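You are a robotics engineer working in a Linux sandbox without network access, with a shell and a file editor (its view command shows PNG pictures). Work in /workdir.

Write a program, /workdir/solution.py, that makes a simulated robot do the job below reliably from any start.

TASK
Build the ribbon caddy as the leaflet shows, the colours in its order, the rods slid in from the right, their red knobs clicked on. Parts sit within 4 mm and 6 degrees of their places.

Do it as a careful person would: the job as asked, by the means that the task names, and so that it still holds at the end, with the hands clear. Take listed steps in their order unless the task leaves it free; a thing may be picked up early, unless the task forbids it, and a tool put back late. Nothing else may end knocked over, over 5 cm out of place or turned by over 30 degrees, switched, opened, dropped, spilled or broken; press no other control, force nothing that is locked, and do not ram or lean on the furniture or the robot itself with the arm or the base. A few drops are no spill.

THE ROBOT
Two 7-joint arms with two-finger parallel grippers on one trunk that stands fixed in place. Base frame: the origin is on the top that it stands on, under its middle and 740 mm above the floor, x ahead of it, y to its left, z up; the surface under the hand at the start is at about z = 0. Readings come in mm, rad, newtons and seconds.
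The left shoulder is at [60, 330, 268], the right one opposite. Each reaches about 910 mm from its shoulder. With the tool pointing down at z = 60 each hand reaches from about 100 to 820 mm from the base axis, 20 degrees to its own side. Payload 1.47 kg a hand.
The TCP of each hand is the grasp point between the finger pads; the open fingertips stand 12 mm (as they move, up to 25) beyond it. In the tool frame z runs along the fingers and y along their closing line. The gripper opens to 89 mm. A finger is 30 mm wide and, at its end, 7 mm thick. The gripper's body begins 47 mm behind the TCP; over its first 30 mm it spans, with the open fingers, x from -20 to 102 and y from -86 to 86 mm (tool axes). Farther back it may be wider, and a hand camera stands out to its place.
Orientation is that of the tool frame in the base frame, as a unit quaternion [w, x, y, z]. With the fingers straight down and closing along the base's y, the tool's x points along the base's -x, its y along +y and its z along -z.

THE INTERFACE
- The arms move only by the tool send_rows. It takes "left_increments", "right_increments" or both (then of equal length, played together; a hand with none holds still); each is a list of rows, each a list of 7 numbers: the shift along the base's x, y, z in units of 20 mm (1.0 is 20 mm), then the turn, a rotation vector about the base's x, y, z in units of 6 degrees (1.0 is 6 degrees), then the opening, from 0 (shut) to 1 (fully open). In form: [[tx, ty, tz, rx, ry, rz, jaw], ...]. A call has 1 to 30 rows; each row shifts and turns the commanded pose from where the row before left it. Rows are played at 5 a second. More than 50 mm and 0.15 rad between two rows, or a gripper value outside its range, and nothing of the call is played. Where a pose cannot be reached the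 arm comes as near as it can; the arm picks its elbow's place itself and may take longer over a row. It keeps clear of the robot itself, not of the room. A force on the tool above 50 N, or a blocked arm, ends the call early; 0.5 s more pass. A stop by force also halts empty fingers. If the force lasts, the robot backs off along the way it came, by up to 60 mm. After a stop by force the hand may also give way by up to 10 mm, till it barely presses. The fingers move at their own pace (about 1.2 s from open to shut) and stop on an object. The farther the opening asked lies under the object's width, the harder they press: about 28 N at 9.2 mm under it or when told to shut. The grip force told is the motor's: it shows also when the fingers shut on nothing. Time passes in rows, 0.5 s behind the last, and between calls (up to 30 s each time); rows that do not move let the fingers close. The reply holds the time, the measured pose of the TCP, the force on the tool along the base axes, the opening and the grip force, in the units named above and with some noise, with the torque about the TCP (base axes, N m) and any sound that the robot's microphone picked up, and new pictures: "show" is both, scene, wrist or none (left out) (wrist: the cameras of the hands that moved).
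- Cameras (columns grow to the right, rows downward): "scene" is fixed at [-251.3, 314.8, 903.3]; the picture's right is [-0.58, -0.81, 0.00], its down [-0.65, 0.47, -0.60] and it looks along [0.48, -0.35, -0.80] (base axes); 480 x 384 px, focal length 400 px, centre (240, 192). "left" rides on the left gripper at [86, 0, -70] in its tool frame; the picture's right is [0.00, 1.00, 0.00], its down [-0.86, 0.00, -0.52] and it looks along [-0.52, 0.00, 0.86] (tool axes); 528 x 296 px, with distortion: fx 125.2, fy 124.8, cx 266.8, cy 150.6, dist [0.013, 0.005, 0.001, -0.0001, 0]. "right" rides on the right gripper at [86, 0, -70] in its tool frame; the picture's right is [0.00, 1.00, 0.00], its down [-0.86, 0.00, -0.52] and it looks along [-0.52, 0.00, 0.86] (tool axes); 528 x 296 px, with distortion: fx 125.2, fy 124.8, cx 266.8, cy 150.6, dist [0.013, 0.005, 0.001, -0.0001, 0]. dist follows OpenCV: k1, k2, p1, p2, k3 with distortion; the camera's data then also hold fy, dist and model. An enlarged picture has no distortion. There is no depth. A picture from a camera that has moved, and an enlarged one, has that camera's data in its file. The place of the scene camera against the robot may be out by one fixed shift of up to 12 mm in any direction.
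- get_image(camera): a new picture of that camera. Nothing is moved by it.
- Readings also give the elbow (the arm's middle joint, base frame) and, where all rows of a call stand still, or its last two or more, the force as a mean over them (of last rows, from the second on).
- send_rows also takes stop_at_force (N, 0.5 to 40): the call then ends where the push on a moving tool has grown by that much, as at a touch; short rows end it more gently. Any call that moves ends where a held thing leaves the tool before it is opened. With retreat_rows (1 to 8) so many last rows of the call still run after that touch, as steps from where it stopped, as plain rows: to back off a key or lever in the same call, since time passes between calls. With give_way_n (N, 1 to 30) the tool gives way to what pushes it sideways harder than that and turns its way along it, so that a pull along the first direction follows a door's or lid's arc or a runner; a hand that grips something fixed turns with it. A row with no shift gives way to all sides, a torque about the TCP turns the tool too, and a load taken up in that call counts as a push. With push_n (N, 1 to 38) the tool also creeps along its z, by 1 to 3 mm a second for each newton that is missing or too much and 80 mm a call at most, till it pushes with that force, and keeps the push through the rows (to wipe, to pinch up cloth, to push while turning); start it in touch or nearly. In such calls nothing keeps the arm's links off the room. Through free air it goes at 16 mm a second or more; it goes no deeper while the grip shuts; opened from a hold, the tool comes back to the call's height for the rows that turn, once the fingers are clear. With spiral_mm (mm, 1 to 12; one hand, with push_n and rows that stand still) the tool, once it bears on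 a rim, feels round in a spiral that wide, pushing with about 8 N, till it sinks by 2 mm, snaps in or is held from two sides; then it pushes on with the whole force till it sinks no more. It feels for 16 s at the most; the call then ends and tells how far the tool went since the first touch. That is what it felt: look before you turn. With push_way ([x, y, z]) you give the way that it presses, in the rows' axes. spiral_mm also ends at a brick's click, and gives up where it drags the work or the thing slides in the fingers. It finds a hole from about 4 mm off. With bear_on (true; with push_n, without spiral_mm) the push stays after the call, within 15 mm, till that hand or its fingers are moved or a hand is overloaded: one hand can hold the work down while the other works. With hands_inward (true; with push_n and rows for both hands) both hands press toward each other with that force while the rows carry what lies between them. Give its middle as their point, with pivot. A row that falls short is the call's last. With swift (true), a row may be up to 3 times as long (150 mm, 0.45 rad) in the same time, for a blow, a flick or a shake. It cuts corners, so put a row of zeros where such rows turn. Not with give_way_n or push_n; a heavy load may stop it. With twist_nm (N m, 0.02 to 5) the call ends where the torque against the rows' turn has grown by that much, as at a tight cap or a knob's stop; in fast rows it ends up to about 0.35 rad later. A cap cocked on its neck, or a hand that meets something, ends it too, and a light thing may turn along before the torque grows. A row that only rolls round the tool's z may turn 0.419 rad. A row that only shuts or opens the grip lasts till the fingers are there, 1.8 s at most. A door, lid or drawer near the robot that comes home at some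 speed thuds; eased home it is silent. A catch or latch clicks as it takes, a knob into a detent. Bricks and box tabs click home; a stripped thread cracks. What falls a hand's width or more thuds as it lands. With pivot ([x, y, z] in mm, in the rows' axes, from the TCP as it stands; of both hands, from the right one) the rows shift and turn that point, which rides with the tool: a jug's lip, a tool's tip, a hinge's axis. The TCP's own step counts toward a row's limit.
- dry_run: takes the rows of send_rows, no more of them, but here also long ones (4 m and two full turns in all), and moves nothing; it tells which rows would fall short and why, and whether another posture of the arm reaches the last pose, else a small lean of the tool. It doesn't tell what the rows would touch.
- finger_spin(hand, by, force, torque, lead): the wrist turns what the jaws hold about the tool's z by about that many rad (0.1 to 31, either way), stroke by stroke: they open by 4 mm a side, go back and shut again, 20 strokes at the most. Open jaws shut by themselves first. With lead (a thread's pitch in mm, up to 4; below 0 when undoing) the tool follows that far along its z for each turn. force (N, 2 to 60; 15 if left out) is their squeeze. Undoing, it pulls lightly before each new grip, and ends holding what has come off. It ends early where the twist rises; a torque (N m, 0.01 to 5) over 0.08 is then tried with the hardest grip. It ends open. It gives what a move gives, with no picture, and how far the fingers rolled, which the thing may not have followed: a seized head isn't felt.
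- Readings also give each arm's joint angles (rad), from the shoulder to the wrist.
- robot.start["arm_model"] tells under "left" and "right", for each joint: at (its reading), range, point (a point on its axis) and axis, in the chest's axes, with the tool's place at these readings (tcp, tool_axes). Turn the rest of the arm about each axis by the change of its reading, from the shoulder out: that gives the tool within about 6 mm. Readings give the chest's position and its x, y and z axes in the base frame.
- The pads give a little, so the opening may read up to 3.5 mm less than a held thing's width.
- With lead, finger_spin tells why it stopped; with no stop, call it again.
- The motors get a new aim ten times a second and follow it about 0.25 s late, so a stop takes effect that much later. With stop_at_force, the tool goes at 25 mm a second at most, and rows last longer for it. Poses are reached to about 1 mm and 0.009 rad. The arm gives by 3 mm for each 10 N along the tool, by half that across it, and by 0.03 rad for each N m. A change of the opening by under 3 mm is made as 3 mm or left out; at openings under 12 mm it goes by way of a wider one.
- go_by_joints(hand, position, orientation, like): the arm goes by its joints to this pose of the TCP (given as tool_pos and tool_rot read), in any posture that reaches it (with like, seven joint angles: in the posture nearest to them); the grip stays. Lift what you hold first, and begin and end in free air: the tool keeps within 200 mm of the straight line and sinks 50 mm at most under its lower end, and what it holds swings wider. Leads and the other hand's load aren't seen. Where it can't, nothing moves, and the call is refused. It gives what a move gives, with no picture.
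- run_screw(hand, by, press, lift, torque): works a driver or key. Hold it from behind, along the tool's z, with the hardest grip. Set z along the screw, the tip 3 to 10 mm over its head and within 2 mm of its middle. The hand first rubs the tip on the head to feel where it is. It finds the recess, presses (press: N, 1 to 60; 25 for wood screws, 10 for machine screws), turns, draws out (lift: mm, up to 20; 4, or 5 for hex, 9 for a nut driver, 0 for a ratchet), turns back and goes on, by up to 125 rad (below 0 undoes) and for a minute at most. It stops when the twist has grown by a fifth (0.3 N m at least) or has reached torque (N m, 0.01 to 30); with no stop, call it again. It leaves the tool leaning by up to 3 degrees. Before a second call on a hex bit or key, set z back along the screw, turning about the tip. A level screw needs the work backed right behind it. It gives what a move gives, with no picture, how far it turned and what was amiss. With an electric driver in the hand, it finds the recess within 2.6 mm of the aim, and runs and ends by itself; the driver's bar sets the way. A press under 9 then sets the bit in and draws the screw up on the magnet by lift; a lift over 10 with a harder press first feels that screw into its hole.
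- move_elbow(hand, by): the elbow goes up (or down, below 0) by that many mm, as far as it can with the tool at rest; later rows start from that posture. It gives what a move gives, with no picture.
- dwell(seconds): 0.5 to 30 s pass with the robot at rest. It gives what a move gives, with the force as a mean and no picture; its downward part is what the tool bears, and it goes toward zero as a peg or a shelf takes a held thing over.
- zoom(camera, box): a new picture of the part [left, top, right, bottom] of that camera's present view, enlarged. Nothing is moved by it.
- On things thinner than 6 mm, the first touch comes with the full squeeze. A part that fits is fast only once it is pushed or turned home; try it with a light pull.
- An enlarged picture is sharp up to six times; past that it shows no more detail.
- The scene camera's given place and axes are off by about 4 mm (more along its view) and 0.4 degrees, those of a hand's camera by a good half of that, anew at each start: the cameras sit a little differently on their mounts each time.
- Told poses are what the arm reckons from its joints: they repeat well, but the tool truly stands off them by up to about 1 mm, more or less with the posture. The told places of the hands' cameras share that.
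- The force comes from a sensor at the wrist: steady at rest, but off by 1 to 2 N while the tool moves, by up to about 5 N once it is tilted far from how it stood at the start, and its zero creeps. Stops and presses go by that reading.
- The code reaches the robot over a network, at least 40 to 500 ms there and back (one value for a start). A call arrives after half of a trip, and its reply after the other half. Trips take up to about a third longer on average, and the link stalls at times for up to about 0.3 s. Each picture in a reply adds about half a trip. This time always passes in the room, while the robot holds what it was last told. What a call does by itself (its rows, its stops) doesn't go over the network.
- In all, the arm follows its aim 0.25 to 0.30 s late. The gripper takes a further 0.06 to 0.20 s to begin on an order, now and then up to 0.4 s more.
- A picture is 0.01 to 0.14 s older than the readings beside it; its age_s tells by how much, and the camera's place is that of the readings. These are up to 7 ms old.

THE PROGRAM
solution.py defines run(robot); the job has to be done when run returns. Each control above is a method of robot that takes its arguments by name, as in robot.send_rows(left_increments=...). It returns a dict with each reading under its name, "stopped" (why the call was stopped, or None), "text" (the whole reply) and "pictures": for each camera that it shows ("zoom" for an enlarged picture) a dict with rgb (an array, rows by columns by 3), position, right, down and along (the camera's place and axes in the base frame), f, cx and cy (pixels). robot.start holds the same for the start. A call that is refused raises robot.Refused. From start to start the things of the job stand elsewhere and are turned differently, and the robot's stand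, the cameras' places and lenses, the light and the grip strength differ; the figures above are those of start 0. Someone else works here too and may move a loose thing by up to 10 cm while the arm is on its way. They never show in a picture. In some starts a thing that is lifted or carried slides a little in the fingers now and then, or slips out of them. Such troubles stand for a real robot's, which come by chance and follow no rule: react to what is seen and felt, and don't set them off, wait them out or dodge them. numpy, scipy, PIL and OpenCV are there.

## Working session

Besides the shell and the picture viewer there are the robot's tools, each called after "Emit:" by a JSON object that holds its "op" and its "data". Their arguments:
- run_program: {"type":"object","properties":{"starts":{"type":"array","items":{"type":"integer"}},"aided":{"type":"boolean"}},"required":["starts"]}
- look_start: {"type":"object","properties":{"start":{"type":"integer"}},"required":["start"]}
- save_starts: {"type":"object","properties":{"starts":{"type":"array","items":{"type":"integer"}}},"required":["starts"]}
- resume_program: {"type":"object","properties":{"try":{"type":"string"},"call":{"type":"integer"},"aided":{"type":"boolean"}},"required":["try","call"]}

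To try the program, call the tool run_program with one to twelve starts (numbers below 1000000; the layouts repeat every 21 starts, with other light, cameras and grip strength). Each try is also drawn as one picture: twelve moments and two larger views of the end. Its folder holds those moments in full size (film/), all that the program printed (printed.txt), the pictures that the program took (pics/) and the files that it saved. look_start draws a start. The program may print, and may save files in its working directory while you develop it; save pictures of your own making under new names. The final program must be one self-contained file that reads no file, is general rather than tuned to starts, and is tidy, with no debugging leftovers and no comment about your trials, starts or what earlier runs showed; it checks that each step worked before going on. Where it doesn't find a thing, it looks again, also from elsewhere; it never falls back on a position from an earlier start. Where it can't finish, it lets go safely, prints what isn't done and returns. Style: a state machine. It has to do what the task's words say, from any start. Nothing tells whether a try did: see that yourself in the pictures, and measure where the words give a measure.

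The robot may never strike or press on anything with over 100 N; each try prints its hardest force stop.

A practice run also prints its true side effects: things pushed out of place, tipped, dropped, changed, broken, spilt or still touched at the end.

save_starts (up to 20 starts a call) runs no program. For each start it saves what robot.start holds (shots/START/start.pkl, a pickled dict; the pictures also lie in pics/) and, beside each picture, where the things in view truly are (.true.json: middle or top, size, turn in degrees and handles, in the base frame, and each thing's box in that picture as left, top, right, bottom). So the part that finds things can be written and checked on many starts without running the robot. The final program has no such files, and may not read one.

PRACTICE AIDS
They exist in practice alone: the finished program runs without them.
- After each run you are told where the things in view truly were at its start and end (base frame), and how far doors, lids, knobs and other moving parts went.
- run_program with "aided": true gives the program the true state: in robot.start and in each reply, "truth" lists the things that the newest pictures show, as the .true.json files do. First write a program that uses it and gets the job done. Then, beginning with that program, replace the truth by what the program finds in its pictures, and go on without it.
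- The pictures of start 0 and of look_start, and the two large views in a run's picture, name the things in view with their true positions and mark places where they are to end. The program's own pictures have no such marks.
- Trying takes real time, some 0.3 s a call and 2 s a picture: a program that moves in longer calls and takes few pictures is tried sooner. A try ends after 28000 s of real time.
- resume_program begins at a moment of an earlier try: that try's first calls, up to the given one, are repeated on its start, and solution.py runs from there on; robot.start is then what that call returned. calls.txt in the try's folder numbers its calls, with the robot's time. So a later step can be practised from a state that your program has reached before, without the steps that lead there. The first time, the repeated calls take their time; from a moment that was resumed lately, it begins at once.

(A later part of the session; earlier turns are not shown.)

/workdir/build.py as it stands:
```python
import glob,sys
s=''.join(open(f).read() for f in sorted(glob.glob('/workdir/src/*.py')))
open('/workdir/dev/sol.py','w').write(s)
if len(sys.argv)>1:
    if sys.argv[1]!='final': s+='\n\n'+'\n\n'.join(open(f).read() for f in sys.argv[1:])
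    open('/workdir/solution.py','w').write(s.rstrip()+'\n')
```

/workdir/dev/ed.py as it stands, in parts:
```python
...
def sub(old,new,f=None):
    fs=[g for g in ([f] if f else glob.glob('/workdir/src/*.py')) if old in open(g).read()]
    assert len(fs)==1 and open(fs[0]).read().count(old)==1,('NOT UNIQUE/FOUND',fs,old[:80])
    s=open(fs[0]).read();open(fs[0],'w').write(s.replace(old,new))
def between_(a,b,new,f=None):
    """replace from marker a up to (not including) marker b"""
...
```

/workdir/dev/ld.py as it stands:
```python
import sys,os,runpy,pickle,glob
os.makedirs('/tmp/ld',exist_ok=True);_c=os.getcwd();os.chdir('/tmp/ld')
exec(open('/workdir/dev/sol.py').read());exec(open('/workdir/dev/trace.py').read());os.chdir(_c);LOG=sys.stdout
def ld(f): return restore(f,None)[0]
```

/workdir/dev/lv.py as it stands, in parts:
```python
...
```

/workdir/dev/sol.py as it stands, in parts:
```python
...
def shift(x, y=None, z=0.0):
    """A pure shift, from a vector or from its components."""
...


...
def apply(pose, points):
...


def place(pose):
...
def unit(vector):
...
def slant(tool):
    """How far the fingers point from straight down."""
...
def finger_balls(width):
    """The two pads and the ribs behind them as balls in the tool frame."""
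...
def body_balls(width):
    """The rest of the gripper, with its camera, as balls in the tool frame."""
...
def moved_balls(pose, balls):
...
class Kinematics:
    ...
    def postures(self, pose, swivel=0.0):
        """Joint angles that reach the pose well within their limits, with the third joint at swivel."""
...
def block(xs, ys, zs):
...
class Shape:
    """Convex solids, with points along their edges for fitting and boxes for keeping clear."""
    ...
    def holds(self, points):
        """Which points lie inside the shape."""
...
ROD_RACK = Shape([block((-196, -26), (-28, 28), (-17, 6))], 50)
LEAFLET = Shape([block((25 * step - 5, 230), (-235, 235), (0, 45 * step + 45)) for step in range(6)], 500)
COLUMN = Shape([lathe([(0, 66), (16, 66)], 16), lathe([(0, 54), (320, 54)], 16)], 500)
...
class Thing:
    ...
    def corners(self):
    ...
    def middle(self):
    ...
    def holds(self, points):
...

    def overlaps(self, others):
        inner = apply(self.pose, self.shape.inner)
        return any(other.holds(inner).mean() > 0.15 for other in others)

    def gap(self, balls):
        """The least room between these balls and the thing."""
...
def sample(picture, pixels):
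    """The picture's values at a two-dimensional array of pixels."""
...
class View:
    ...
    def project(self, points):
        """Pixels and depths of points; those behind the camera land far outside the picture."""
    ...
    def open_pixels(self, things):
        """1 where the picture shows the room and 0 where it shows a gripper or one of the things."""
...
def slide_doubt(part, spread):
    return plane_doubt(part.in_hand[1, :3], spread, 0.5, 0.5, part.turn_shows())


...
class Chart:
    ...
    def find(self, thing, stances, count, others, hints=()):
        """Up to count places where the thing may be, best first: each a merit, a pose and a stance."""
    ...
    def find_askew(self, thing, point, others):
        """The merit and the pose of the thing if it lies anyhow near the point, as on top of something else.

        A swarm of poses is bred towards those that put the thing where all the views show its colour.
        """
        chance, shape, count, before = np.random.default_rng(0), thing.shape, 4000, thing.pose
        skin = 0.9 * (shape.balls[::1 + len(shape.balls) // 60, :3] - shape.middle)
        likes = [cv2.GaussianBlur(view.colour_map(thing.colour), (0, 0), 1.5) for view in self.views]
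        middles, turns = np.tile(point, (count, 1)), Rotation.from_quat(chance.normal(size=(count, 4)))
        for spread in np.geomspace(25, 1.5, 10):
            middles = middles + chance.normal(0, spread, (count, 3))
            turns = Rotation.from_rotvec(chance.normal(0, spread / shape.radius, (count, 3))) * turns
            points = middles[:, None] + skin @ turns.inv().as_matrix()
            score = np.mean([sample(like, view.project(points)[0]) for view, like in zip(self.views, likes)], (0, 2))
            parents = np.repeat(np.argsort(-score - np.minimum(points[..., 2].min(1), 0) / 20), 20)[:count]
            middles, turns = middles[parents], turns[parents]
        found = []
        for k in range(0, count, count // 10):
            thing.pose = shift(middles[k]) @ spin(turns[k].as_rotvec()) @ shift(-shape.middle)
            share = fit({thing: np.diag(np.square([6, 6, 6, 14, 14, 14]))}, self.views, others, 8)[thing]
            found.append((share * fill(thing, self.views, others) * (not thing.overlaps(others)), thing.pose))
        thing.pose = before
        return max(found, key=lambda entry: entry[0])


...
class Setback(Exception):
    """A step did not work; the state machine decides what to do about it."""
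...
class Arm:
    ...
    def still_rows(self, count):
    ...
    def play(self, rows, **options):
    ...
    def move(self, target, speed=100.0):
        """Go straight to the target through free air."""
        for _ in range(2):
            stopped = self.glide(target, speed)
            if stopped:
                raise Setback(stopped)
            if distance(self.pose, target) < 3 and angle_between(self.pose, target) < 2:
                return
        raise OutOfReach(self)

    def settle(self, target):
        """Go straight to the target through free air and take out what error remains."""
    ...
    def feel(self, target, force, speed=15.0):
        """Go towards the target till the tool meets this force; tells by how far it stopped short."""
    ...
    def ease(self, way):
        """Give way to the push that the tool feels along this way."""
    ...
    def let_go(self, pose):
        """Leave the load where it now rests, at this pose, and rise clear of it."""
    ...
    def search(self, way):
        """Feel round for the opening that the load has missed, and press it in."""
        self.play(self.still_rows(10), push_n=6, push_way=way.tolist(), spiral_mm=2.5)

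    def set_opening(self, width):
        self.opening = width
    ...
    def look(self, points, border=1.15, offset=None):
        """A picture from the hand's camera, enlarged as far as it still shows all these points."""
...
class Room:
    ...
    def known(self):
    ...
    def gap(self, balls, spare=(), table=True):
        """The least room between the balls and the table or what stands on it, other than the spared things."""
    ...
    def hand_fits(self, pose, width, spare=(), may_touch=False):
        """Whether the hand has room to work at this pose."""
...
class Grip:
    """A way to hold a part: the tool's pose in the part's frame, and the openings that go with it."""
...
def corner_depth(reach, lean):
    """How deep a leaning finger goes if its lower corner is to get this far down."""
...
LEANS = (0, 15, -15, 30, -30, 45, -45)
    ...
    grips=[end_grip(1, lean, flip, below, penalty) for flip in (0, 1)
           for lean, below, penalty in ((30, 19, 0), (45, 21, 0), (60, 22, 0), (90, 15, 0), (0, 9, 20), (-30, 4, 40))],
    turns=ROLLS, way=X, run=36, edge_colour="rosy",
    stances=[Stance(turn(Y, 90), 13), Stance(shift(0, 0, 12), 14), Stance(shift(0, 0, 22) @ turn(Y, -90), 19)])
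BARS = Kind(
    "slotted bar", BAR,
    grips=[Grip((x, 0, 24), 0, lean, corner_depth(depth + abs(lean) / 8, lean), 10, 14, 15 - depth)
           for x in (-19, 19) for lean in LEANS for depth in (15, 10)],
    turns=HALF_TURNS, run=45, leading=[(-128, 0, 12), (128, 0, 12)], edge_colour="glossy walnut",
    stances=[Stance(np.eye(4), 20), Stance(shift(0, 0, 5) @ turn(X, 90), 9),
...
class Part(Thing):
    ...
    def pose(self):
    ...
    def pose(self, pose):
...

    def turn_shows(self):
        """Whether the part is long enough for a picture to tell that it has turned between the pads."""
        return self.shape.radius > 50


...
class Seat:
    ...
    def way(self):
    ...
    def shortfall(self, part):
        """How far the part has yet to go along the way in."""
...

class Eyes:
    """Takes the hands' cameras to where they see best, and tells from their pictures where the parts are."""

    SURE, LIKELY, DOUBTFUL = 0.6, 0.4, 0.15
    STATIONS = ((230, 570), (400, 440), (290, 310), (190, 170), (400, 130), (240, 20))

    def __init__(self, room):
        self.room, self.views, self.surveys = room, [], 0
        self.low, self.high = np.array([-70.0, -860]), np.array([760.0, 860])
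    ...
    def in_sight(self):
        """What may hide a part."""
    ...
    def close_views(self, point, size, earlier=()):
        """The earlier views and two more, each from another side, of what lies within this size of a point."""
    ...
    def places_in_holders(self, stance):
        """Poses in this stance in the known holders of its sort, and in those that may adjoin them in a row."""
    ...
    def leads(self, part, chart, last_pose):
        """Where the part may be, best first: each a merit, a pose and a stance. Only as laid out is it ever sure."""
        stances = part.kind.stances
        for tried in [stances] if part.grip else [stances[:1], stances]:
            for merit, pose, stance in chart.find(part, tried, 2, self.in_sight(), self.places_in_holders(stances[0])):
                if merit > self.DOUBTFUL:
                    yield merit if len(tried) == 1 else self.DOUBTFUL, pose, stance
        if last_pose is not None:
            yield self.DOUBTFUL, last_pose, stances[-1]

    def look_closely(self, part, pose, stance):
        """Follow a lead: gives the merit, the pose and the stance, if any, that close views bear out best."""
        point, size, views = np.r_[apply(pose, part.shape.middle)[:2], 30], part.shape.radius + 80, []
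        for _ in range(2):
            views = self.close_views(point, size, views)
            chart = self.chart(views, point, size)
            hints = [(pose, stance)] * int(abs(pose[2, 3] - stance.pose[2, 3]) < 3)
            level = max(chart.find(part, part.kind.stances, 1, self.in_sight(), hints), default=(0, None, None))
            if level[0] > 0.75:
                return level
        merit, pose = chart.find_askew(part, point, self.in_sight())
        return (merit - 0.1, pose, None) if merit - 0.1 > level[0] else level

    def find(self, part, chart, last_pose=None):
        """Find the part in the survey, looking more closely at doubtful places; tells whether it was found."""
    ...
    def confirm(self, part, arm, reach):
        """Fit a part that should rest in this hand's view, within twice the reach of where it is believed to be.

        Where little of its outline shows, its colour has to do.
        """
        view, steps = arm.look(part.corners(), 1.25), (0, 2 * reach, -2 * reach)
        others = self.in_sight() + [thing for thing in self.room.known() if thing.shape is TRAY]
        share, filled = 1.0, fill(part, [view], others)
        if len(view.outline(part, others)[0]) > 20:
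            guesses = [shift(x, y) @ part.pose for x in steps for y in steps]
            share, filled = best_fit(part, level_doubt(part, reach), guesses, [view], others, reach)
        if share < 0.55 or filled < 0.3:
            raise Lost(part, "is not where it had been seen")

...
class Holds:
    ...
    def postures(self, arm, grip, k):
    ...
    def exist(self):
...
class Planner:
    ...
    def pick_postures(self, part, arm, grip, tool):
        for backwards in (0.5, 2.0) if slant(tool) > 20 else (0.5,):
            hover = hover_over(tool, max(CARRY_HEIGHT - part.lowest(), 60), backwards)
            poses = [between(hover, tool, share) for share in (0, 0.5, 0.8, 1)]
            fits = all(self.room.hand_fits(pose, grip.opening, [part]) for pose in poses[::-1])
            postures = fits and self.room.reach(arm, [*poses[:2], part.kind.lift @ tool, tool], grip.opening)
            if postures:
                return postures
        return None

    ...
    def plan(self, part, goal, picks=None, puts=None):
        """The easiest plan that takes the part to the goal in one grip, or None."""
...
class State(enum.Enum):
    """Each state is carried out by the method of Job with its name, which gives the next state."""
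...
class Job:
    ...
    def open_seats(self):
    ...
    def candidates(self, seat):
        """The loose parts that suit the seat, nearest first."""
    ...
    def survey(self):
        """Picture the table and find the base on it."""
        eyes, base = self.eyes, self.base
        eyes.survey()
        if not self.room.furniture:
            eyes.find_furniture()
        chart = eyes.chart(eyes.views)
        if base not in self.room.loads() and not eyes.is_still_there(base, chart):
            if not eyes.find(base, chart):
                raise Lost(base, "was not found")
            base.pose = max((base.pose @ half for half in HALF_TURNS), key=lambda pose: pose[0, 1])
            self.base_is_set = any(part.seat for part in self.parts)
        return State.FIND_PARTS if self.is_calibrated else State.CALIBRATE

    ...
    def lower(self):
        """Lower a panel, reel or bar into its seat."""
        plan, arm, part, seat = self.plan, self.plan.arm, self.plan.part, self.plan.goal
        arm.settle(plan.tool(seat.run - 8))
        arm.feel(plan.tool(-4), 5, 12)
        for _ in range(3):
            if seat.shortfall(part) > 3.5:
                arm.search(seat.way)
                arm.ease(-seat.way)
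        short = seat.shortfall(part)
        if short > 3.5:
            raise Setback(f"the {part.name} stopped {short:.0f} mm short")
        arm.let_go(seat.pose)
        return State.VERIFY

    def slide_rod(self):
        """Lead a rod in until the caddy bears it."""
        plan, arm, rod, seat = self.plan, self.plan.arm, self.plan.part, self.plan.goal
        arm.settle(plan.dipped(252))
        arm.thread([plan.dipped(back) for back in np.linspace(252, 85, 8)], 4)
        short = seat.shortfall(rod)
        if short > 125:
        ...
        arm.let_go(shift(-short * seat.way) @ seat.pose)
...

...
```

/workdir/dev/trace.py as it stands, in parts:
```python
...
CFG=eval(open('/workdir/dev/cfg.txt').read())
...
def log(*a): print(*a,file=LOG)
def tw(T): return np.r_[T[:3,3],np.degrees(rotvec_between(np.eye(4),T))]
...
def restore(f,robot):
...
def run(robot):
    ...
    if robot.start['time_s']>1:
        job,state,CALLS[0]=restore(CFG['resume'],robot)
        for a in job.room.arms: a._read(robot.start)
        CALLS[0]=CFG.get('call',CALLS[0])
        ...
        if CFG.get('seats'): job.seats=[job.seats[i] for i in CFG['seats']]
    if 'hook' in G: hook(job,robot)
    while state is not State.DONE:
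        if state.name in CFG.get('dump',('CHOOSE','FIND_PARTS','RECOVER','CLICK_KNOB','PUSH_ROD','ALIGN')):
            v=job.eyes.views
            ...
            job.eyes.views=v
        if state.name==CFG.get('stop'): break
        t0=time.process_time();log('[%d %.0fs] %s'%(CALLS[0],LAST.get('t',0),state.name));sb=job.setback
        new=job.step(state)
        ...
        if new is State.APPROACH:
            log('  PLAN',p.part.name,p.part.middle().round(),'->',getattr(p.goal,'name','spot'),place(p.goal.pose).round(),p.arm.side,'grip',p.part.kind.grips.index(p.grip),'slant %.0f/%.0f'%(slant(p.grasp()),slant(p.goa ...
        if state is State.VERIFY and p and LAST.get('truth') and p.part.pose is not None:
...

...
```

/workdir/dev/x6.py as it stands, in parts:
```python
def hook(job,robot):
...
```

```bash
cd /workdir && ls runs/037_start26/*CHOOSE.pkl | tail -12 | head -4;  ls runs/037_start33/*CHOOSE.pkl | tail -3; cat > /tmp/c.py <<'E'
exec(open('/workdir/dev/lv.py').read())
import collections
for run,idx in ((26,-10),(33,-3)):
    j=ld(sorted(glob.glob('/workdir/runs/037_start%d/*CHOOSE.pkl'%run))[idx]);pl=j.planner;r=j.room
    seat=j.open_seats()[0];part=j.candidates(seat)[0]
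    print(seat.name,part.middle(),tw(part.pose),[(t.name,place(t.pose)) for t in r.furniture],'base',tw(j.base.pose))
    picks,puts=pl.picks(part),pl.puts(part,seat)
    print('exist',picks.exist(),puts.exist())
    for gi,grip in enumerate(part.kind.grips):
        for k,tool in picks.tools[grip].items():
            if slant(tool)>46 or (run==33 and k%2): continue
            def who(b):
                b=moved_balls(tool,b);return min([(round(t.gap(b)),t.name) for t in r.known() if t is not part]+[(round((b[:,2]-b[:,3]).min()),'table')])
            if run==33 or gi%2==0 and gi<14: print(gi,k,'slant %.0f'%slant(tool),who(body_balls(grip.opening)),who(finger_balls(grip.opening)),[bool(picks.postures(a,grip,k)) for a in r.arms])
E
python3 /tmp/c.py
```

```text
runs/037_start26/s0659_CHOOSE.pkl
runs/037_start26/s0723_CHOOSE.pkl
runs/037_start26/s0790_CHOOSE.pkl
runs/037_start26/s0820_CHOOSE.pkl
runs/037_start33/s1002_CHOOSE.pkl
runs/037_start33/s1048_CHOOSE.pkl
runs/037_start33/s1094_CHOOSE.pkl
back bar [442.08 339.86  11.83] [442.08 339.86  -0.17   0.     0.   -91.12] [('beyond the table', array([   0., -990.,    0.])), ('beyond the table', array([   0., 1106.,    0.])), ('wall', array([728.,   0.,   0.])), ('leaflet', array([498., 216.,   0.]))] base [296.46  52.5   -0.35   0.23   0.04 -89.87]
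exist True True
0 0 slant 0 (12, 'leaflet') (-2, 'slotted bar') [False, False]
0 1 slant 0 (12, 'leaflet') (-1, 'slotted bar') [False, False]
2 0 slant 15 (11, 'leaflet') (-2, 'slotted bar') [False, False]
2 1 slant 15 (13, 'leaflet') (-1, 'slotted bar') [False, False]
4 0 slant 15 (12, 'leaflet') (-2, 'slotted bar') [False, False]
4 1 slant 15 (12, 'leaflet') (-1, 'slotted bar') [False, False]
6 0 slant 30 (11, 'leaflet') (-2, 'slotted bar') [False, False]
6 1 slant 30 (12, 'leaflet') (-1, 'slotted bar') [False, False]
8 0 slant 30 (12, 'leaflet') (-2, 'slotted bar') [False, False]
8 1 slant 30 (12, 'leaflet') (-1, 'slotted bar') [False, False]
10 0 slant 45 (4, 'leaflet') (-2, 'slotted bar') [False, False]
10 1 slant 45 (6, 'leaflet') (-1, 'slotted bar') [False, False]
12 0 slant 45 (0, 'table') (-2, 'slotted bar') [False, False]
12 1 slant 45 (-4, 'slotted bar') (-1, 'slotted bar') [False, False]
front knob [481.27 -37.35  12.57] [478.58 -26.68  12.57  -0.     0.   104.14] [('beyond the table', array([    0., -1086.,     0.])), ('beyond the table', array([   0., 1008.,    0.])), ('wall', array([720.,   0.,   0.])), ('leaflet', array([516.,   0.,   0.]))] base [285.19   7.41   0.06   0.31  -0.07 -90.96]
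exist False True
0 0 slant 30 (-23, 'leaflet') (-9, 'leaflet') [False, False]
0 2 slant 41 (-54, 'leaflet') (-18, 'leaflet') [False, False]
0 22 slant 41 (5, 'leaflet') (-14, 'table') [False, False]
1 0 slant 45 (-26, 'leaflet') (-10, 'leaflet') [False, False]
4 0 slant 0 (-14, 'leaflet') (-4, 'leaflet') [False, False]
4 2 slant 30 (-40, 'leaflet') (-18, 'leaflet') [False, False]
4 22 slant 30 (17, 'base') (-6, 'table') [False, False]
5 0 slant 30 (-10, 'leaflet') (-5, 'table') [False, False]
5 2 slant 41 (-30, 'leaflet') (-14, 'table') [False, False]
5 22 slant 41 (10, 'base') (-14, 'table') [False, False]
6 0 slant 30 (-23, 'leaflet') (-9, 'leaflet') [False, False]
6 2 slant 41 (-54, 'leaflet') (-18, 'leaflet') [False, False]
6 22 slant 41 (-12, 'leaflet') (-14, 'table') [False, False]
7 0 slant 45 (-31, 'leaflet') (-10, 'leaflet') [False, False]
10 0 slant 0 (-14, 'leaflet') (-4, 'leaflet') [False, False]
10 2 slant 30 (-42, 'leaflet') (-18, 'leaflet') [False, False]
10 22 slant 30 (17, 'base') (-6, 'table') [False, False]
11 0 slant 30 (-10, 'leaflet') (-5, 'table') [False, False]
11 2 slant 41 (-30, 'leaflet') (-14, 'table') [False, False]
11 22 slant 41 (10, 'base') (-14, 'table') [False, False]
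```

```bash
cd /workdir && sed -n 1,80p src/30_shapes.py; cat > /tmp/c.py <<'E'
exec(open('/workdir/dev/lv.py').read())
ims=[]
for run in (26,33,21,48,49,53,34,35,36,38):
    j=ld(sorted(glob.glob('/workdir/runs/037_start%d/*FIND_PARTS.pkl'%run))[-1 if run in(26,33) else 0]);e=j.eyes
    L=j.room.furniture[-1];y0=L.pose[1,3]
    g=np.mgrid[600:420:-1.,y0+300:y0-300:-1.,0:1][...,0].transpose(1,2,0);tot=np.zeros(g.shape);W=np.zeros(g.shape[:2])
    for v in e.views:
        px=np.clip(v.project(g)[0],-10,2000).astype(np.float32);w=cv2.remap(v.open_pixels([]),px,None,cv2.INTER_NEAREST)*unit(g-place(v.camera))[...,2]**4
        m=w>W;tot[m]=sample(v.smooth,px)[m];W=np.maximum(W,w)
    im=np.ascontiguousarray(tot[...,::-1].astype(np.uint8));r=int(600-L.pose[0,3]);im[r,65:535:3]=(0,0,255)
    cv2.putText(im,'%d x%d'%(run,L.pose[0,3]),(2,14),0,.5,(0,255,255));ims.append(im)
cv2.imwrite('/tmp/m.png',np.vstack([np.hstack(ims[k:k+2]) for k in range(0,10,2)]))
E
python3 /tmp/c.py
```

```text
# ---------------------------------------------------------------------------
# Shapes: unions of convex solids
# ---------------------------------------------------------------------------

def block(xs, ys, zs):
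    return np.array(list(itertools.product(xs, ys, zs)), float)


def plate(outline, half):
    """A convex outline of (y, z) points, given thickness along x."""
    return np.array([(x, y, z) for y, z in outline for x in (-half, half)], float)


def lathe(profile, sides=32):
    """A convex profile of (x, radius) points, turned about x."""
    angles = np.linspace(0, 2 * np.pi, sides, endpoint=False)
    return np.array([(x, radius * np.cos(a), radius * np.sin(a)) for x, radius in profile for a in angles])


class Shape:
    """Convex solids, with points along their edges for fitting and boxes for keeping clear."""

    def __init__(self, solids, spacing=4.0, hub=0.0, most=100):
        """Within the radius hub about the x axis, the surface does not have the colour of the rest. No edge gets
        more points than most, so that the ends of a long thing count as well as its sides."""
        self.hub = hub
        self.corners = np.vstack(solids)
        self.low, self.high = self.corners.min(0), self.corners.max(0)
        self.middle = (self.low + self.high) / 2
        self.radius = np.linalg.norm(self.corners - self.middle, axis=1).max()
        self.boxes = np.array([(solid.min(0), solid.max(0)) for solid in solids])
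        self.planes, edges = [], []
        for solid in solids:
            hull = ConvexHull(solid)
            self.planes.append(np.unique(hull.equations.round(6), axis=0))
            edges += self._edge_points(hull, spacing, most)
        self.points, self.tangents, self.first_faces, self.second_faces = np.array(edges).transpose(1, 0, 2)
        spread = self.points[np.unique((self.points / 12).round(), axis=0, return_index=True)[1]]
        scatter = np.random.default_rng(0).uniform(self.low, self.high, (2000, 3))
        self.inner = scatter[self.holds(scatter)][:250]
        self.balls = np.c_[spread, np.full(len(spread), 3.0)]

    @staticmethod
    def _edge_points(hull, spacing, most):
        edges = []
        for face, neighbours in enumerate(hull.neighbors):
            for corner, neighbour in enumerate(neighbours):
                normals = hull.equations[[face, neighbour], :3]
                if face < neighbour and normals[0] @ normals[1] < 0.99999:
                    start, end = hull.points[np.delete(hull.simplices[face], corner)]
                    count = np.clip(round(np.linalg.norm(end - start) / spacing), 1, most)
                    edges += [(start + (end - start) * (k + 0.5) / count, unit(end - start), *normals)
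                              for k in range(count)]
        return edges

    def hit(self, eye, points):
        """At what share of the way from the eye to each point the line of sight enters the shape, or infinity."""
        rays = points - eye
        share = np.full(len(points), np.inf)
        near = np.linalg.norm(np.cross(unit(rays), self.middle - eye), axis=1) < self.radius
        for planes in self.planes if near.any() else ():
            slope = rays[near] @ planes[:, :3].T + 1e-12
            cross = -(planes[:, :3] @ eye + planes[:, 3]) / slope
            enter, leave = np.where(slope < 0, cross, 0).max(1), np.where(slope > 0, cross, np.inf).min(1)
            share[near] = np.minimum(share[near], np.where(enter < leave, enter, np.inf))
        return share

    def holds(self, points):
        """Which points lie inside the shape."""
        return np.any([(points @ planes[:, :3].T + planes[:, 3] <= 0).all(-1) for planes in self.planes], axis=0)

    def gaps(self, points):
        """How far each point is at least from the nearest solid, below zero inside one."""
        beyond = np.maximum(self.boxes[:, 0] - points[:, None], points[:, None] - self.boxes[:, 1])
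        from_boxes = np.linalg.norm(np.maximum(beyond, 0), axis=2) + np.minimum(beyond.max(2), 0)
        from_faces = np.transpose([(points @ planes[:, :3].T + planes[:, 3]).max(1) for planes in self.planes])
        return np.maximum(from_boxes, from_faces).min(1)


@functools.cache
```

View /tmp/m.png

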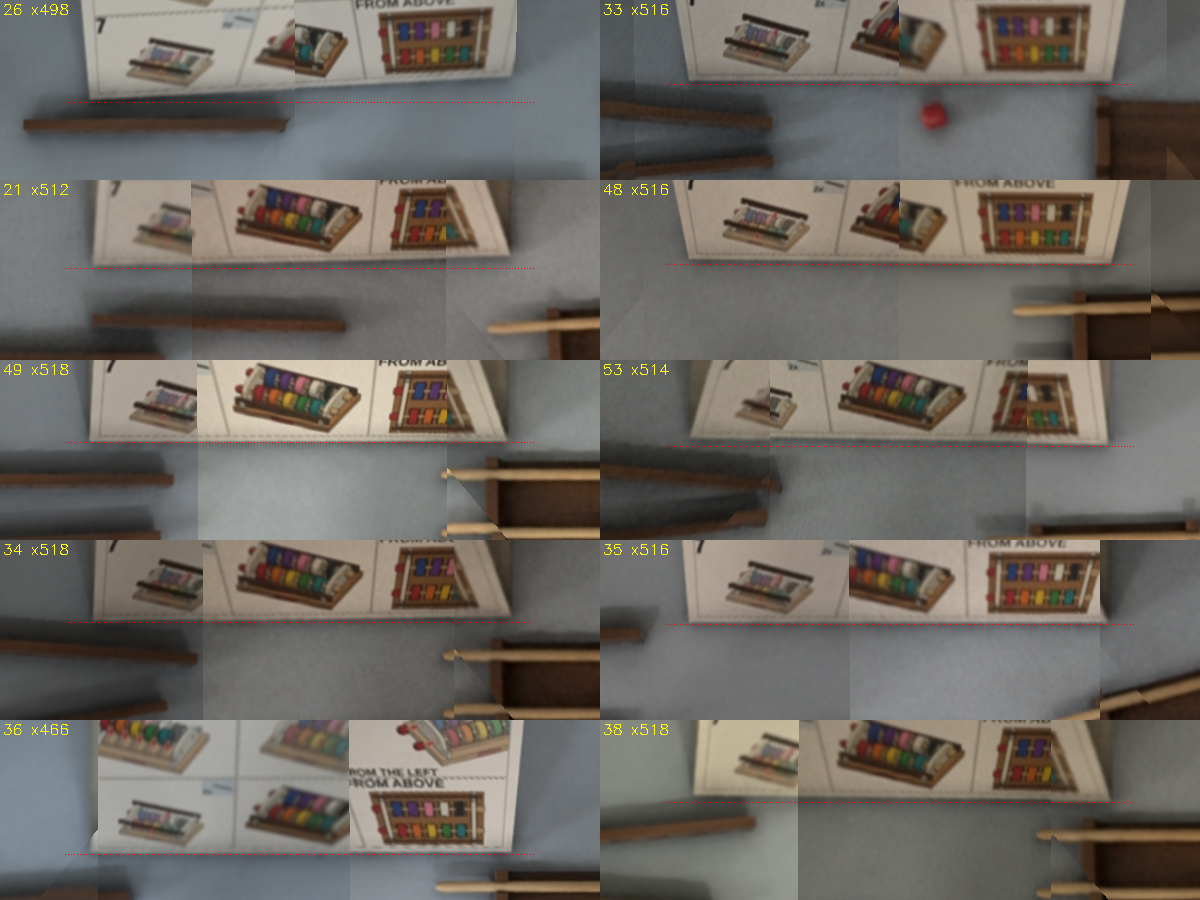

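```bash
cd /workdir && cat > /tmp/c.py <<'E'
exec(open('/workdir/dev/lv.py').read())
ims=[]
for run in (26,33,21,48,49,53,34,35,36,38):
    j=ld(sorted(glob.glob('/workdir/runs/037_start%d/*FIND_PARTS.pkl'%run))[0]);e=j.eyes
    L=j.room.furniture[-1];x0,y0=L.pose[:2,3]
    def rect(th,dx,S=150,W=190):
        s,y=np.mgrid[S:5:-2.,y0+W:y0-W:-2.];g=np.stack([x0+dx+s*np.cos(np.radians(th)),y,s*np.sin(np.radians(th))],-1);out=[]
        for v,o in zip(e.views,O):
            px=np.clip(v.project(g)[0],-10,2000).astype(np.float32);w=cv2.remap(o,px,None,cv2.INTER_NEAREST)
            if w.mean()>.1:
                a=sample(v.smooth,px).mean(-1);out.append((a-cv2.GaussianBlur(a,(0,0),6),w>0.9,sample(v.smooth,px)))
        return out
    O=[v.open_pixels([]) for v in e.views]
    def sc(th,dx):
        o=rect(th,dx);n=d=0
        for (a,wa,_),(b,wb,_) in itertools.combinations(o,2):
            m=wa&wb;n+=(a[m]*b[m]).sum();d+=np.sqrt((a[m]**2).sum()*(b[m]**2).sum())
        return n/max(d,1)
    best=max((sc(th,dx),th,dx) for th in range(20,85,4) for dx in range(-12,20,4));print(run,best,flush=True)
E
python3 /tmp/c.py
```

```text
26 (np.float32(0.8199394), 60, 16)
33 (np.float32(0.92526424), 60, -4)
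21 (np.float32(0.841374), 60, 0)
48 (np.float32(0.9367934), 60, -4)
49 (np.float32(0.94824374), 60, -4)
53 (np.float32(0.8606656), 60, 0)
34 (np.float32(0.9286585), 60, 0)
35 (np.float32(0.9301858), 60, 0)
36 (np.float32(0.89382654), 60, 0)
38 (np.float32(0.92186505), 60, 0)
```

View /workdir/start0/pics/000_scene.png

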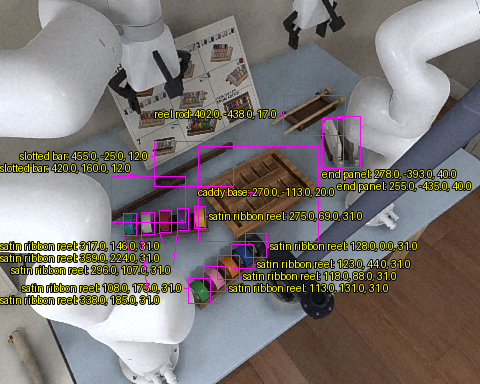

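```bash
cd /workdir && cp -r src /tmp/src_bak5 && python3 - <<'E'
exec(open('/workdir/dev/ed.py').read())
sub("""LEAFLET = Shape([block((25 * step - 5, 230), (-235, 235), (0, 45 * step + 45)) for step in range(6)], 500)""",
"""LEAFLET = Shape([np.vstack([block((-5, 230), (-230, 230), (0,)), block((155, 230), (-230, 230), (280,))])], 500)""")
sub("""(0, 9, 20), (-30, 4, 40))],
""","""(0, 9, 20), (-30, 4, 40))]
    + [Grip((-11, 0, 0), yaw, lean, corner_depth(9, lean), 22, 10, 50) for yaw in (90, -90) for lean in (0, 30, -30)],
""")
sub("""    grips=[Grip((x, 0, 24), 0, lean, corner_depth(depth + abs(lean) / 8, lean), 10, 14, 15 - depth)
           for x in (-19, 19) for lean in LEANS for depth in (15, 10)],
""","""    grips=[Grip((x, 0, 24), 0, lean, corner_depth(depth + abs(lean) / 8, lean), 10, room, penalty)
           for x in (-19, 19) for lean in LEANS for depth, room, penalty in ((15, 14, 0), (10, 14, 5), (10, 5, 60))],
""")
sub("""            fits = all(self.room.hand_fits(pose, grip.opening, [part]) for pose in poses[::-1])
""","""            is_tight = grip.opening <= grip.width + 5
            fits = all(self.room.hand_fits(pose, grip.opening, [part], is_tight) for pose in poses[::-1])
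""")
between_("        arm.settle(plan.tool(seat.run - 8))","        arm.let_go(seat.pose)\n        return State.VERIFY","""        arm.settle(plan.tool(min(seat.run - 8, 21)))
        if not self.sinks_home():
            arm.search(seat.way)
            if not self.sinks_home():
                raise Setback(f"the {part.name} stopped {seat.shortfall(part):.0f} mm short")
""")
sub("""    def slide_rod(self):""","""    def sinks_home(self):
        \"\"\"Press the load in gently, and again after each touch as long as it gets on; tells whether it got home.\"\"\"
        arm, seat, before = self.plan.arm, self.plan.goal, np.inf
        while 2.5 < seat.shortfall(arm.load) < before - 1:
            before = seat.shortfall(arm.load)
            arm.feel(shift((before + 4) * seat.way) @ arm.pose, 5, 12)
        return seat.shortfall(arm.load) <= 2.5

    def slide_rod(self):""")
sub("""        self.play(self.still_rows(10), push_n=6, push_way=way.tolist(), spiral_mm=2.5)
""","""        self.play(self.still_rows(10), push_n=6, push_way=way.tolist(), spiral_mm=2.5)
        self.ease(-way)
""")
E
python3 build.py dev/trace.py; grep -v REFUSED runs/037_start53/log.txt | awk '/does not sit/{f=1} f' | head -40 | cut -c1-200;  grep -v REFUSED runs/037_start53/log.txt | grep -B8 'base was not' | cut -c1-200; grep -v REFUSED runs/037_start34/log.txt | awk '/does not sit/{f=1} f' | head -30 | cut -c1-200
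```

```text
  !! VERIFY the slotted bar does not sit in its seat
   truth slotted bar [-4.71  0.74  3.64] -89.0 2
[1110 2025s] RECOVER
[1110 2025s] SURVEY
[1157 2086s] FIND_PARTS
   find slotted bar 14 0.34 [ 312. -158.   12.] s2 | 0.28 [-69. 551.  12.] s0
   find slotted bar 2 0.25 [375. -60.  12.] s2
   find slotted bar 4 0.29 [ 311. -157.   11.] s2
   find slotted bar 2 0.05 [-70. 549.  12.] s0
   find slotted bar 4 0.04 [-70. 555.  12.] s0
   find slotted bar 2 0.06 [346. -27.  12.] s2
   find slotted bar 4 0.12 [ 255. -150.    5.] s1
   cpu 32
[1194 2169s] CHOOSE
  !! CHOOSE the front bar cannot be gripped as it lies
[1194 2169s] RECOVER
[1194 2169s] SURVEY
[1242 2241s] FIND_PARTS
[1242 2241s] CHOOSE
  !! CHOOSE the front bar cannot be gripped as it lies
[1242 2241s] RECOVER
[1242 2241s] SURVEY
[1288 2304s] FIND_PARTS
[1288 2304s] CHOOSE
  !! CHOOSE the front bar cannot be gripped as it lies
[1288 2304s] RECOVER
[1288 2304s] SURVEY
[1334 2363s] FIND_PARTS
[1334 2363s] CHOOSE
  !! CHOOSE the front bar cannot be gripped as it lies
[1334 2363s] RECOVER
[1334 2363s] SURVEY
[1380 2424s] FIND_PARTS
[1380 2424s] CHOOSE
  !! CHOOSE the front bar cannot be gripped as it lies
[1380 2424s] RECOVER
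[1380 2424s] SURVEY
   find base 14 0.05 [ 312. -117.   22.] s0 | 0.02 [300. 352.  22.] s0
  !! SURVEY the base was not found
   cpu 5
[1334 2363s] RECOVER
[1334 2363s] SURVEY
[1380 2424s] FIND_PARTS
[1380 2424s] CHOOSE
  !! CHOOSE the front bar cannot be gripped as it lies
[1380 2424s] RECOVER
[1380 2424s] SURVEY
   find base 14 0.05 [ 312. -117.   22.] s0 | 0.02 [300. 352.  22.] s0
  !! SURVEY the base was not found
  !! VERIFY the blue reel does not sit in its seat
   truth satin ribbon reel [ 0.62 -0.11  0.48] 180.0 90
[235 452s] RECOVER
[235 452s] SURVEY
   find base 14 0.46 [ 265. -153.   21.] s0 | 0.05 [ 344. -354.   22.] s0
   find base 2 0.89 [ 265. -141.   21.] s0
   cpu 9
[287 517s] FIND_PARTS
[287 517s] CHOOSE
  PLAN blue reel [304. -64.  51.] -> blue reel [304. -65.  50.] right grip 0 slant 0/0 [ 0.83 -0.03  0.    2.64  0.    0.53 -0.75] [ 0.83 -0.03  0.    2.64 -0.    0.53 -0.74]
[287 517s] APPROACH
   confirm blue reel 0.88 fill 0.98 [-0.13 -0.03 -0.01 -0.   -0.    0.13] d 32
   confirm blue reel 0.78 fill 0.96 [-0.08 -0.07 -0.02  0.    0.   -0.38] d 33
[292 530s] GRASP
   feel right 8 N short -0.6 off [ 0.35  0.05  0.57 -0.04 -0.19 -0.18] F [ 0.  -0.6  0. ] w 63.6
   confirm blue reel 0.54 fill 0.95 [ 0.02  0.02 -0.06  0.    0.   -0.2 ] d 34
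  !! GRASP the blue reel is not where it had been seen
[294 533s] RECOVER
[295 536s] SURVEY
[341 587s] FIND_PARTS
[341 587s] CHOOSE
  PLAN blue reel [305. -64.  51.] -> blue reel [304. -65.  50.] left grip 0 slant 0/0 [ 1.02  0.25  0.    2.26  0.    0.63 -0.54] [ 1.02  0.25  0.    2.26 -0.    0.63 -0.55]
[341 587s] APPROACH
   confirm blue reel 0.92 fill 0.97 [-0.21  0.35  0.03  0.    0.   -0.65] d 35
   confirm blue reel 0.91 fill 0.96 [ 0.22 -0.    0.    0.    0.   -0.03] d 36
[350 606s] GRASP
   feel left 8 N short 0.3 off [ 0.15  0.54 -0.27 -0.29 -0.13  0.17] F [-0.6  1.1  0.2] w 64.0
   confirm blue reel 0.93 fill 0.95 [-0.16  0.15  0.   -0.   -0.    0.27] d 37
[355 614s] CARRY
[356 615s] ALIGN
```

```bash
cd /workdir && cat > dev/confstat.py <<'E'
import glob,re,sys,collections
import numpy as np
S=collections.defaultdict(list)
for f in sorted(glob.glob('/workdir/runs/'+sys.argv[1]+'_*/log.txt')):
    n=0
    for l in open(f):
        m=re.match(r'\[\d+ \d+s\] (\w+)',l)
        if m: st=m[1];n=0
        m=re.match(r'   confirm (.*?) (-?[\d.]+) fill (-?[\d.]+) \[(.*?)\] d (\d+)',l)
        if m:
            n+=1;v=np.array(m[4].split(),float);r=(float(m[2]),float(m[3]),np.linalg.norm(v[:3]))
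            S[st,n,m[1].split()[-1]].append(r)
            if (0<=r[0]<.62 or 0<=r[1]<.45 or r[2]>3) and (len(sys.argv)>2 or 'base' not in m[1]): print(f[14:-8],st,n,l.strip())
        m=re.match(r'   measure base ([\d.]+) \[(.*?)\] part ([\d.]+) fill ([\d.]+)',l)
        if m:
            S[st,'m',kind].append((float(m[3]),float(m[4]),float(m[1])))
            if len(sys.argv)>2 and (min(float(m[1]),float(m[3]))<.65 or float(m[4])<.35): print(f[14:-8],st,kind,l.strip())
        m=re.match(r'  PLAN (.*?) \[',l)
        if m: kind=m[1].split()[-1]
for k,v in sorted(S.items(),key=str):
    v=np.array(v);print(k,len(v),'blind',(v[:,0]<0).sum(),end=' ');v=v[v[:,0]>=0]
    if len(v): print(*(np.percentile(v[:,c],p).round(2) for c,p in ((0,[0,5,50]),(1,[0,5,50]),(2,[0,5,50] if k[1]=='m' else [50,95,100]))),end='')
    print()
E
python3 dev/confstat.py 037
```

```text
037_start26 APPROACH 1 confirm black reel 0.81 fill 0.94 [ 2.17 -8.89  0.09 -0.    0.   -0.83] d 66
037_start26 APPROACH 1 confirm orange reel 0.83 fill 0.99 [ 1.75 -7.    0.02 -0.    0.   -0.53] d 85
037_start26 APPROACH 1 confirm green reel 0.96 fill 0.97 [-0.04 -4.93  0.05 -0.   -0.   -2.31] d 101
037_start26 APPROACH 1 confirm knob 0.00 fill 0.00 [0. 0. 0. 0. 0. 0.] d 145
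037_start33 APPROACH 1 confirm pink reel 0.96 fill 1.00 [-0.86 -3.17  0.04  0.    0.   -0.69] d 63
037_start33 GRASP 1 confirm white reel 0.70 fill 0.42 [-0.16 -0.01 -0.02  0.    0.   -0.09] d 73
037_start33 APPROACH 1 confirm black reel 0.89 fill 0.90 [ 0.74 -7.48  0.01 -0.   -0.   -1.43] d 79
037_start33 APPROACH 1 confirm orange reel 0.91 fill 0.95 [  0.86 -11.7    0.    -0.     0.     0.55] d 95
037_start33 APPROACH 1 confirm green reel 0.94 fill 0.98 [-0.32 12.97 -0.01  0.   -0.    0.55] d 111
037_start34 GRASP 1 confirm blue reel 0.54 fill 0.95 [ 0.02  0.02 -0.06  0.    0.   -0.2 ] d 34
037_start34 SET_DOWN 1 confirm black reel 0.78 fill 0.88 [ 0.32  8.68 -0.06 -0.   -0.   -0.39] d 74
037_start36 APPROACH 1 confirm black reel 0.83 fill 0.91 [ 0.2  -4.42 -0.03  0.    0.    0.86] d 55
037_start36 APPROACH 1 confirm orange reel 0.95 fill 0.97 [-0.16 -7.1   0.08 -0.    0.    0.19] d 71
037_start36 APPROACH 1 confirm green reel 1.00 fill 0.99 [ 0.56  6.83 -0.02 -0.   -0.    0.32] d 90
037_start38 APPROACH 1 confirm black reel 0.87 fill 0.90 [-0.77 -4.33  0.08  0.    0.    0.5 ] d 52
037_start38 APPROACH 1 confirm orange reel 0.86 fill 0.88 [ 0.68 -8.54  0.09 -0.    0.    1.65] d 71
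037_start38 APPROACH 1 confirm green reel 1.00 fill 0.97 [  0.92 -15.37  -0.03  -0.     0.     1.6 ] d 87
037_start49 GRASP 1 confirm knob 0.51 fill 0.76 [-0.47  1.64 -0.66  0.01 -0.    0.  ] d 173
037_start53 APPROACH 1 confirm pink reel 1.00 fill 0.67 [-1.26 -3.72  0.12  0.    0.    0.16] d 51
037_start53 APPROACH 1 confirm black reel 0.88 fill 0.93 [ 0.84 -3.81  0.07  0.   -0.    0.33] d 67
037_start53 APPROACH 1 confirm orange reel 0.89 fill 0.97 [-0.03 -3.55  0.03  0.   -0.   -0.63] d 87
('ALIGN', 'm', 'bar') 11 blind 0 [0.72 0.73 0.9 ] [0.57 0.58 0.66] [0.86 0.86 0.92]
('ALIGN', 'm', 'knob') 14 blind 0 [0.64 0.64 0.98] [0.58 0.68 0.88] [0.93 0.95 0.98]
('ALIGN', 'm', 'panel') 23 blind 0 [0.85 0.88 1.  ] [0.88 0.93 1.  ] [0.67 0.69 0.98]
('ALIGN', 'm', 'reel') 97 blind 0 [0.53 0.65 0.94] [0.78 0.91 0.97] [0.48 0.55 0.96]
('ALIGN', 'm', 'rod') 15 blind 0 [0.89 0.9  0.96] [0.68 0.69 0.8 ] [0.89 0.89 0.92]
('ALIGN', 1, 'base') 167 blind 1 [0.47 0.56 0.91] [0.48 0.65 0.92] [ 0.69 11.27 14.36]
('APPROACH', 1, 'bar') 12 blind 0 [0.99 1.   1.  ] [0.93 0.94 0.97] [0.61 1.57 1.84]
('APPROACH', 1, 'base') 12 blind 0 [1. 1. 1.] [0.95 0.96 0.98] [0.41 1.2  1.28]
('APPROACH', 1, 'knob') 22 blind 0 [0.   0.92 1.  ] [0.   0.83 0.94] [1.14 2.67 2.8 ]
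('APPROACH', 1, 'panel') 21 blind 0 [1. 1. 1.] [0.99 1.   1.  ] [0.73 1.41 1.7 ]
('APPROACH', 1, 'reel') 83 blind 0 [0.81 0.83 0.95] [0.67 0.81 0.98] [ 1.03  8.46 15.4 ]
('APPROACH', 1, 'rod') 14 blind 0 [0.76 0.82 0.94] [0.87 0.88 0.94] [1.06 1.86 2.24]
('APPROACH', 2, 'bar') 12 blind 0 [0.97 0.99 1.  ] [0.89 0.91 0.96] [0.29 0.61 0.62]
('APPROACH', 2, 'base') 12 blind 0 [0.41 0.71 1.  ] [0.52 0.75 0.98] [0.38 2.26 3.99]
('APPROACH', 2, 'knob') 21 blind 0 [0.85 0.89 1.  ] [0.63 0.66 0.95] [0.31 0.77 1.03]
('APPROACH', 2, 'panel') 21 blind 0 [0.99 1.   1.  ] [0.99 0.99 1.  ] [0.38 0.72 0.92]
('APPROACH', 2, 'reel') 83 blind 0 [0.75 0.79 0.96] [0.58 0.69 0.98] [0.32 0.61 0.84]
('APPROACH', 2, 'rod') 14 blind 0 [0.74 0.78 0.94] [0.88 0.89 0.95] [0.4  0.74 0.76]
('GRASP', 1, 'bar') 12 blind 0 [0.97 0.97 1.  ] [0.79 0.79 0.9 ] [0.27 0.58 0.65]
('GRASP', 1, 'base') 11 blind 0 [0.94 0.96 1.  ] [0.87 0.88 0.97] [0.18 0.53 0.73]
('GRASP', 1, 'knob') 21 blind 0 [0.51 0.63 1.  ] [0.55 0.7  0.9 ] [0.64 1.69 1.83]
('GRASP', 1, 'panel') 21 blind 0 [0.89 0.91 0.99] [0.97 0.98 1.  ] [0.39 0.64 0.64]
('GRASP', 1, 'reel') 82 blind 4 [0.54 0.69 0.9 ] [0.42 0.61 0.94] [0.36 0.89 1.7 ]
('GRASP', 1, 'rod') 14 blind 0 [0.69 0.76 0.92] [0.64 0.65 0.87] [0.52 1.3  1.4 ]
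('INSPECT', 'm', 'bar') 72 blind 0 [0.56 0.63 0.86] [0.4  0.47 0.93] [0.88 0.91 0.92]
('SET_DOWN', 1, 'base') 9 blind 0 [1. 1. 1.] [0.96 0.96 0.99] [0.76 1.15 1.26]
('SET_DOWN', 1, 'knob') 6 blind 0 [0.93 0.93 1.  ] [0.89 0.89 0.92] [1.16 2.05 2.27]
('SET_DOWN', 1, 'panel') 1 blind 0 [0.99 0.99 0.99] [1. 1. 1.] [0.41 0.41 0.41]
('SET_DOWN', 1, 'reel') 5 blind 0 [0.78 0.82 1.  ] [0.88 0.9  0.97] [1.45 7.5  8.69]
('VERIFY', 'm', 'bar') 12 blind 0 [0.26 0.34 0.97] [0.28 0.44 0.97] [0.74 0.78 0.9 ]
('VERIFY', 'm', 'knob') 13 blind 0 [0.96 0.97 1.  ] [0.98 0.99 1.  ] [0.88 0.93 1.  ]
('VERIFY', 'm', 'panel') 21 blind 0 [0.34 0.37 1.  ] [0.59 0.86 1.  ] [0.33 0.82 0.98]
('VERIFY', 'm', 'reel') 78 blind 0 [0.13 0.6  0.9 ] [0.56 0.73 0.98] [0.19 0.61 0.96]
('VERIFY', 'm', 'rod') 14 blind 0 [0.89 0.93 1.  ] [0.92 0.93 0.97] [0.83 0.88 0.94]
```

```bash
cd /workdir && python3 - <<'E'
exec(open('/workdir/dev/ed.py').read())
between_("""        stances = part.kind.stances
        for tried in""","    def look_closely","""        stances, others = part.kind.stances, self.in_sight()
        hints = self.places_in_holders(stances[0])
        if not part.grip:
            yield from (lead for lead in chart.find(part, stances[:1], 2, others, hints) if lead[0] > self.DOUBTFUL)
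        leads = chart.find(part, stances, 2, others, hints)
        leads += [] if last_pose is None else [(self.LIKELY, last_pose, stances[-1])]
        for merit, pose, stance in sorted(leads, key=lambda lead: -lead[0]):
            if merit > self.DOUBTFUL:
                yield self.DOUBTFUL, pose, stance

""")
sub("""        for _ in range(2):
            views = self.close_views(point, size, views)
            chart = self.chart(views, point, size)
            hints = [(pose, stance)] * int(abs(pose[2, 3] - stance.pose[2, 3]) < 3)
""","""        hints = [(guess, stance) for guess in nearby(pose, 12) if abs(pose[2, 3] - stance.pose[2, 3]) < 3]
        for _ in range(2):
            views = self.close_views(point, size, views)
            chart = self.chart(views, point, size)
""")
sub("""class Eyes:""","""def nearby(pose, step):
    \"\"\"The pose, and those a step away from it on all sides.\"\"\"
    return [shift(x, y) @ pose for x in (0, step, -step) for y in (0, step, -step)]


class Eyes:""")
sub("""        view, steps = arm.look(part.corners(), 1.25), (0, 2 * reach, -2 * reach)
""","""        view = arm.look(part.corners(), 1.25)
""")
sub("""            guesses = [shift(x, y) @ part.pose for x in steps for y in steps]
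""","""            guesses = nearby(part.pose, 2 * reach)
""")
sub("if share < 0.55 or filled < 0.3:","if share < (0.55 if part.is_long() else 0.4) or filled < 0.3:")
sub("""    def turn_shows(self):
        \"\"\"Whether the part is long enough for a picture to tell that it has turned between the pads.\"\"\"
""","""    def is_long(self):
        \"\"\"A picture tells well how a long part is turned, but less well whether it has moved along its length.\"\"\"
""")
import re,glob
for f in glob.glob('src/*.py'):
    s=open(f).read();open(f,'w').write(s.replace('turn_shows','is_long'))
sub("""    def overlaps(self, others):
        inner = apply(self.pose, self.shape.inner)
        return any(other.holds(inner).mean() > 0.15 for other in others)""","""    def overlaps(self, others, share=0.15):
        inner = apply(self.pose, self.shape.inner)
        return any(other.holds(inner).mean() > share for other in others)""")
sub("(not thing.overlaps(others))","(not thing.overlaps(others, 0.3))")
sub("if not eyes.find(base, chart):","if not eyes.find(base, chart, base.pose):")
E
grep -n "overlaps" src/*; python3 build.py dev/trace.py; ls runs/037_start48/s022* runs/037_start21/s016* runs/037_start53/s11* runs/037_start33/s07* runs/037_start26/s08*
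```

```text
src/30_shapes.py:152:    def overlaps(self, others, share=0.15):
src/45_find.py:97:            if not thing.overlaps(rivals):
src/45_find.py:102:            if not rival.overlaps(rivals):
src/45_find.py:127:            found.append((share * fill(thing, self.views, others) * (not thing.overlaps(others, 0.3)), thing.pose))
runs/037_start21/s0167_RECOVER.pkl
runs/037_start26/s0801_ALIGN.pkl
runs/037_start26/s0820_CHOOSE.pkl
runs/037_start26/s0820_RECOVER.pkl
runs/037_start26/s0868_CHOOSE.pkl
runs/037_start26/s0868_FIND_PARTS.pkl
runs/037_start26/s0868_RECOVER.pkl
runs/037_start33/s0705_CHOOSE.pkl
runs/037_start33/s0717_RECOVER.pkl
runs/037_start33/s0762_FIND_PARTS.pkl
runs/037_start33/s0774_CHOOSE.pkl
runs/037_start33/s0774_RECOVER.pkl
runs/037_start48/s0222_RECOVER.pkl
runs/037_start53/s1110_RECOVER.pkl
runs/037_start53/s1157_FIND_PARTS.pkl
runs/037_start53/s1194_CHOOSE.pkl
runs/037_start53/s1194_RECOVER.pkl
```

```bash
cd /workdir && python3 - <<'E'
exec(open('/workdir/dev/ed.py').read())
f='/workdir/dev/trace.py'
sub("""        job,state,CALLS[0]=restore(CFG['resume'],robot)
""","""        job,state,CALLS[0]=min((restore('/workdir/runs/'+f,robot) for f in CFG['resume'].split()),key=lambda r:sum(np.abs(a.joints-robot.start[a.side+'_joint angles']).sum() for a in r[0].room.arms))
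""",f)
sub("""    if 'hook' in G: hook(job,robot)
""","""    if 'hook' in G: hook(job,robot)
    n0=len(job.open_seats())
""",f)
sub("""        if state.name==CFG.get('stop'): break
""","""        if state.name==CFG.get('stop') or n0-len(job.open_seats())>=CFG.get('more',99): break
""",f)
E
python3 build.py dev/trace.py
echo "dict(more=1,resume='037_start21/s0167_RECOVER.pkl 037_start26/s0820_CHOOSE.pkl 037_start33/s0774_CHOOSE.pkl 037_start48/s0222_RECOVER.pkl 037_start53/s1157_FIND_PARTS.pkl')" > dev/cfg.txt
```

```text
(no output)
```

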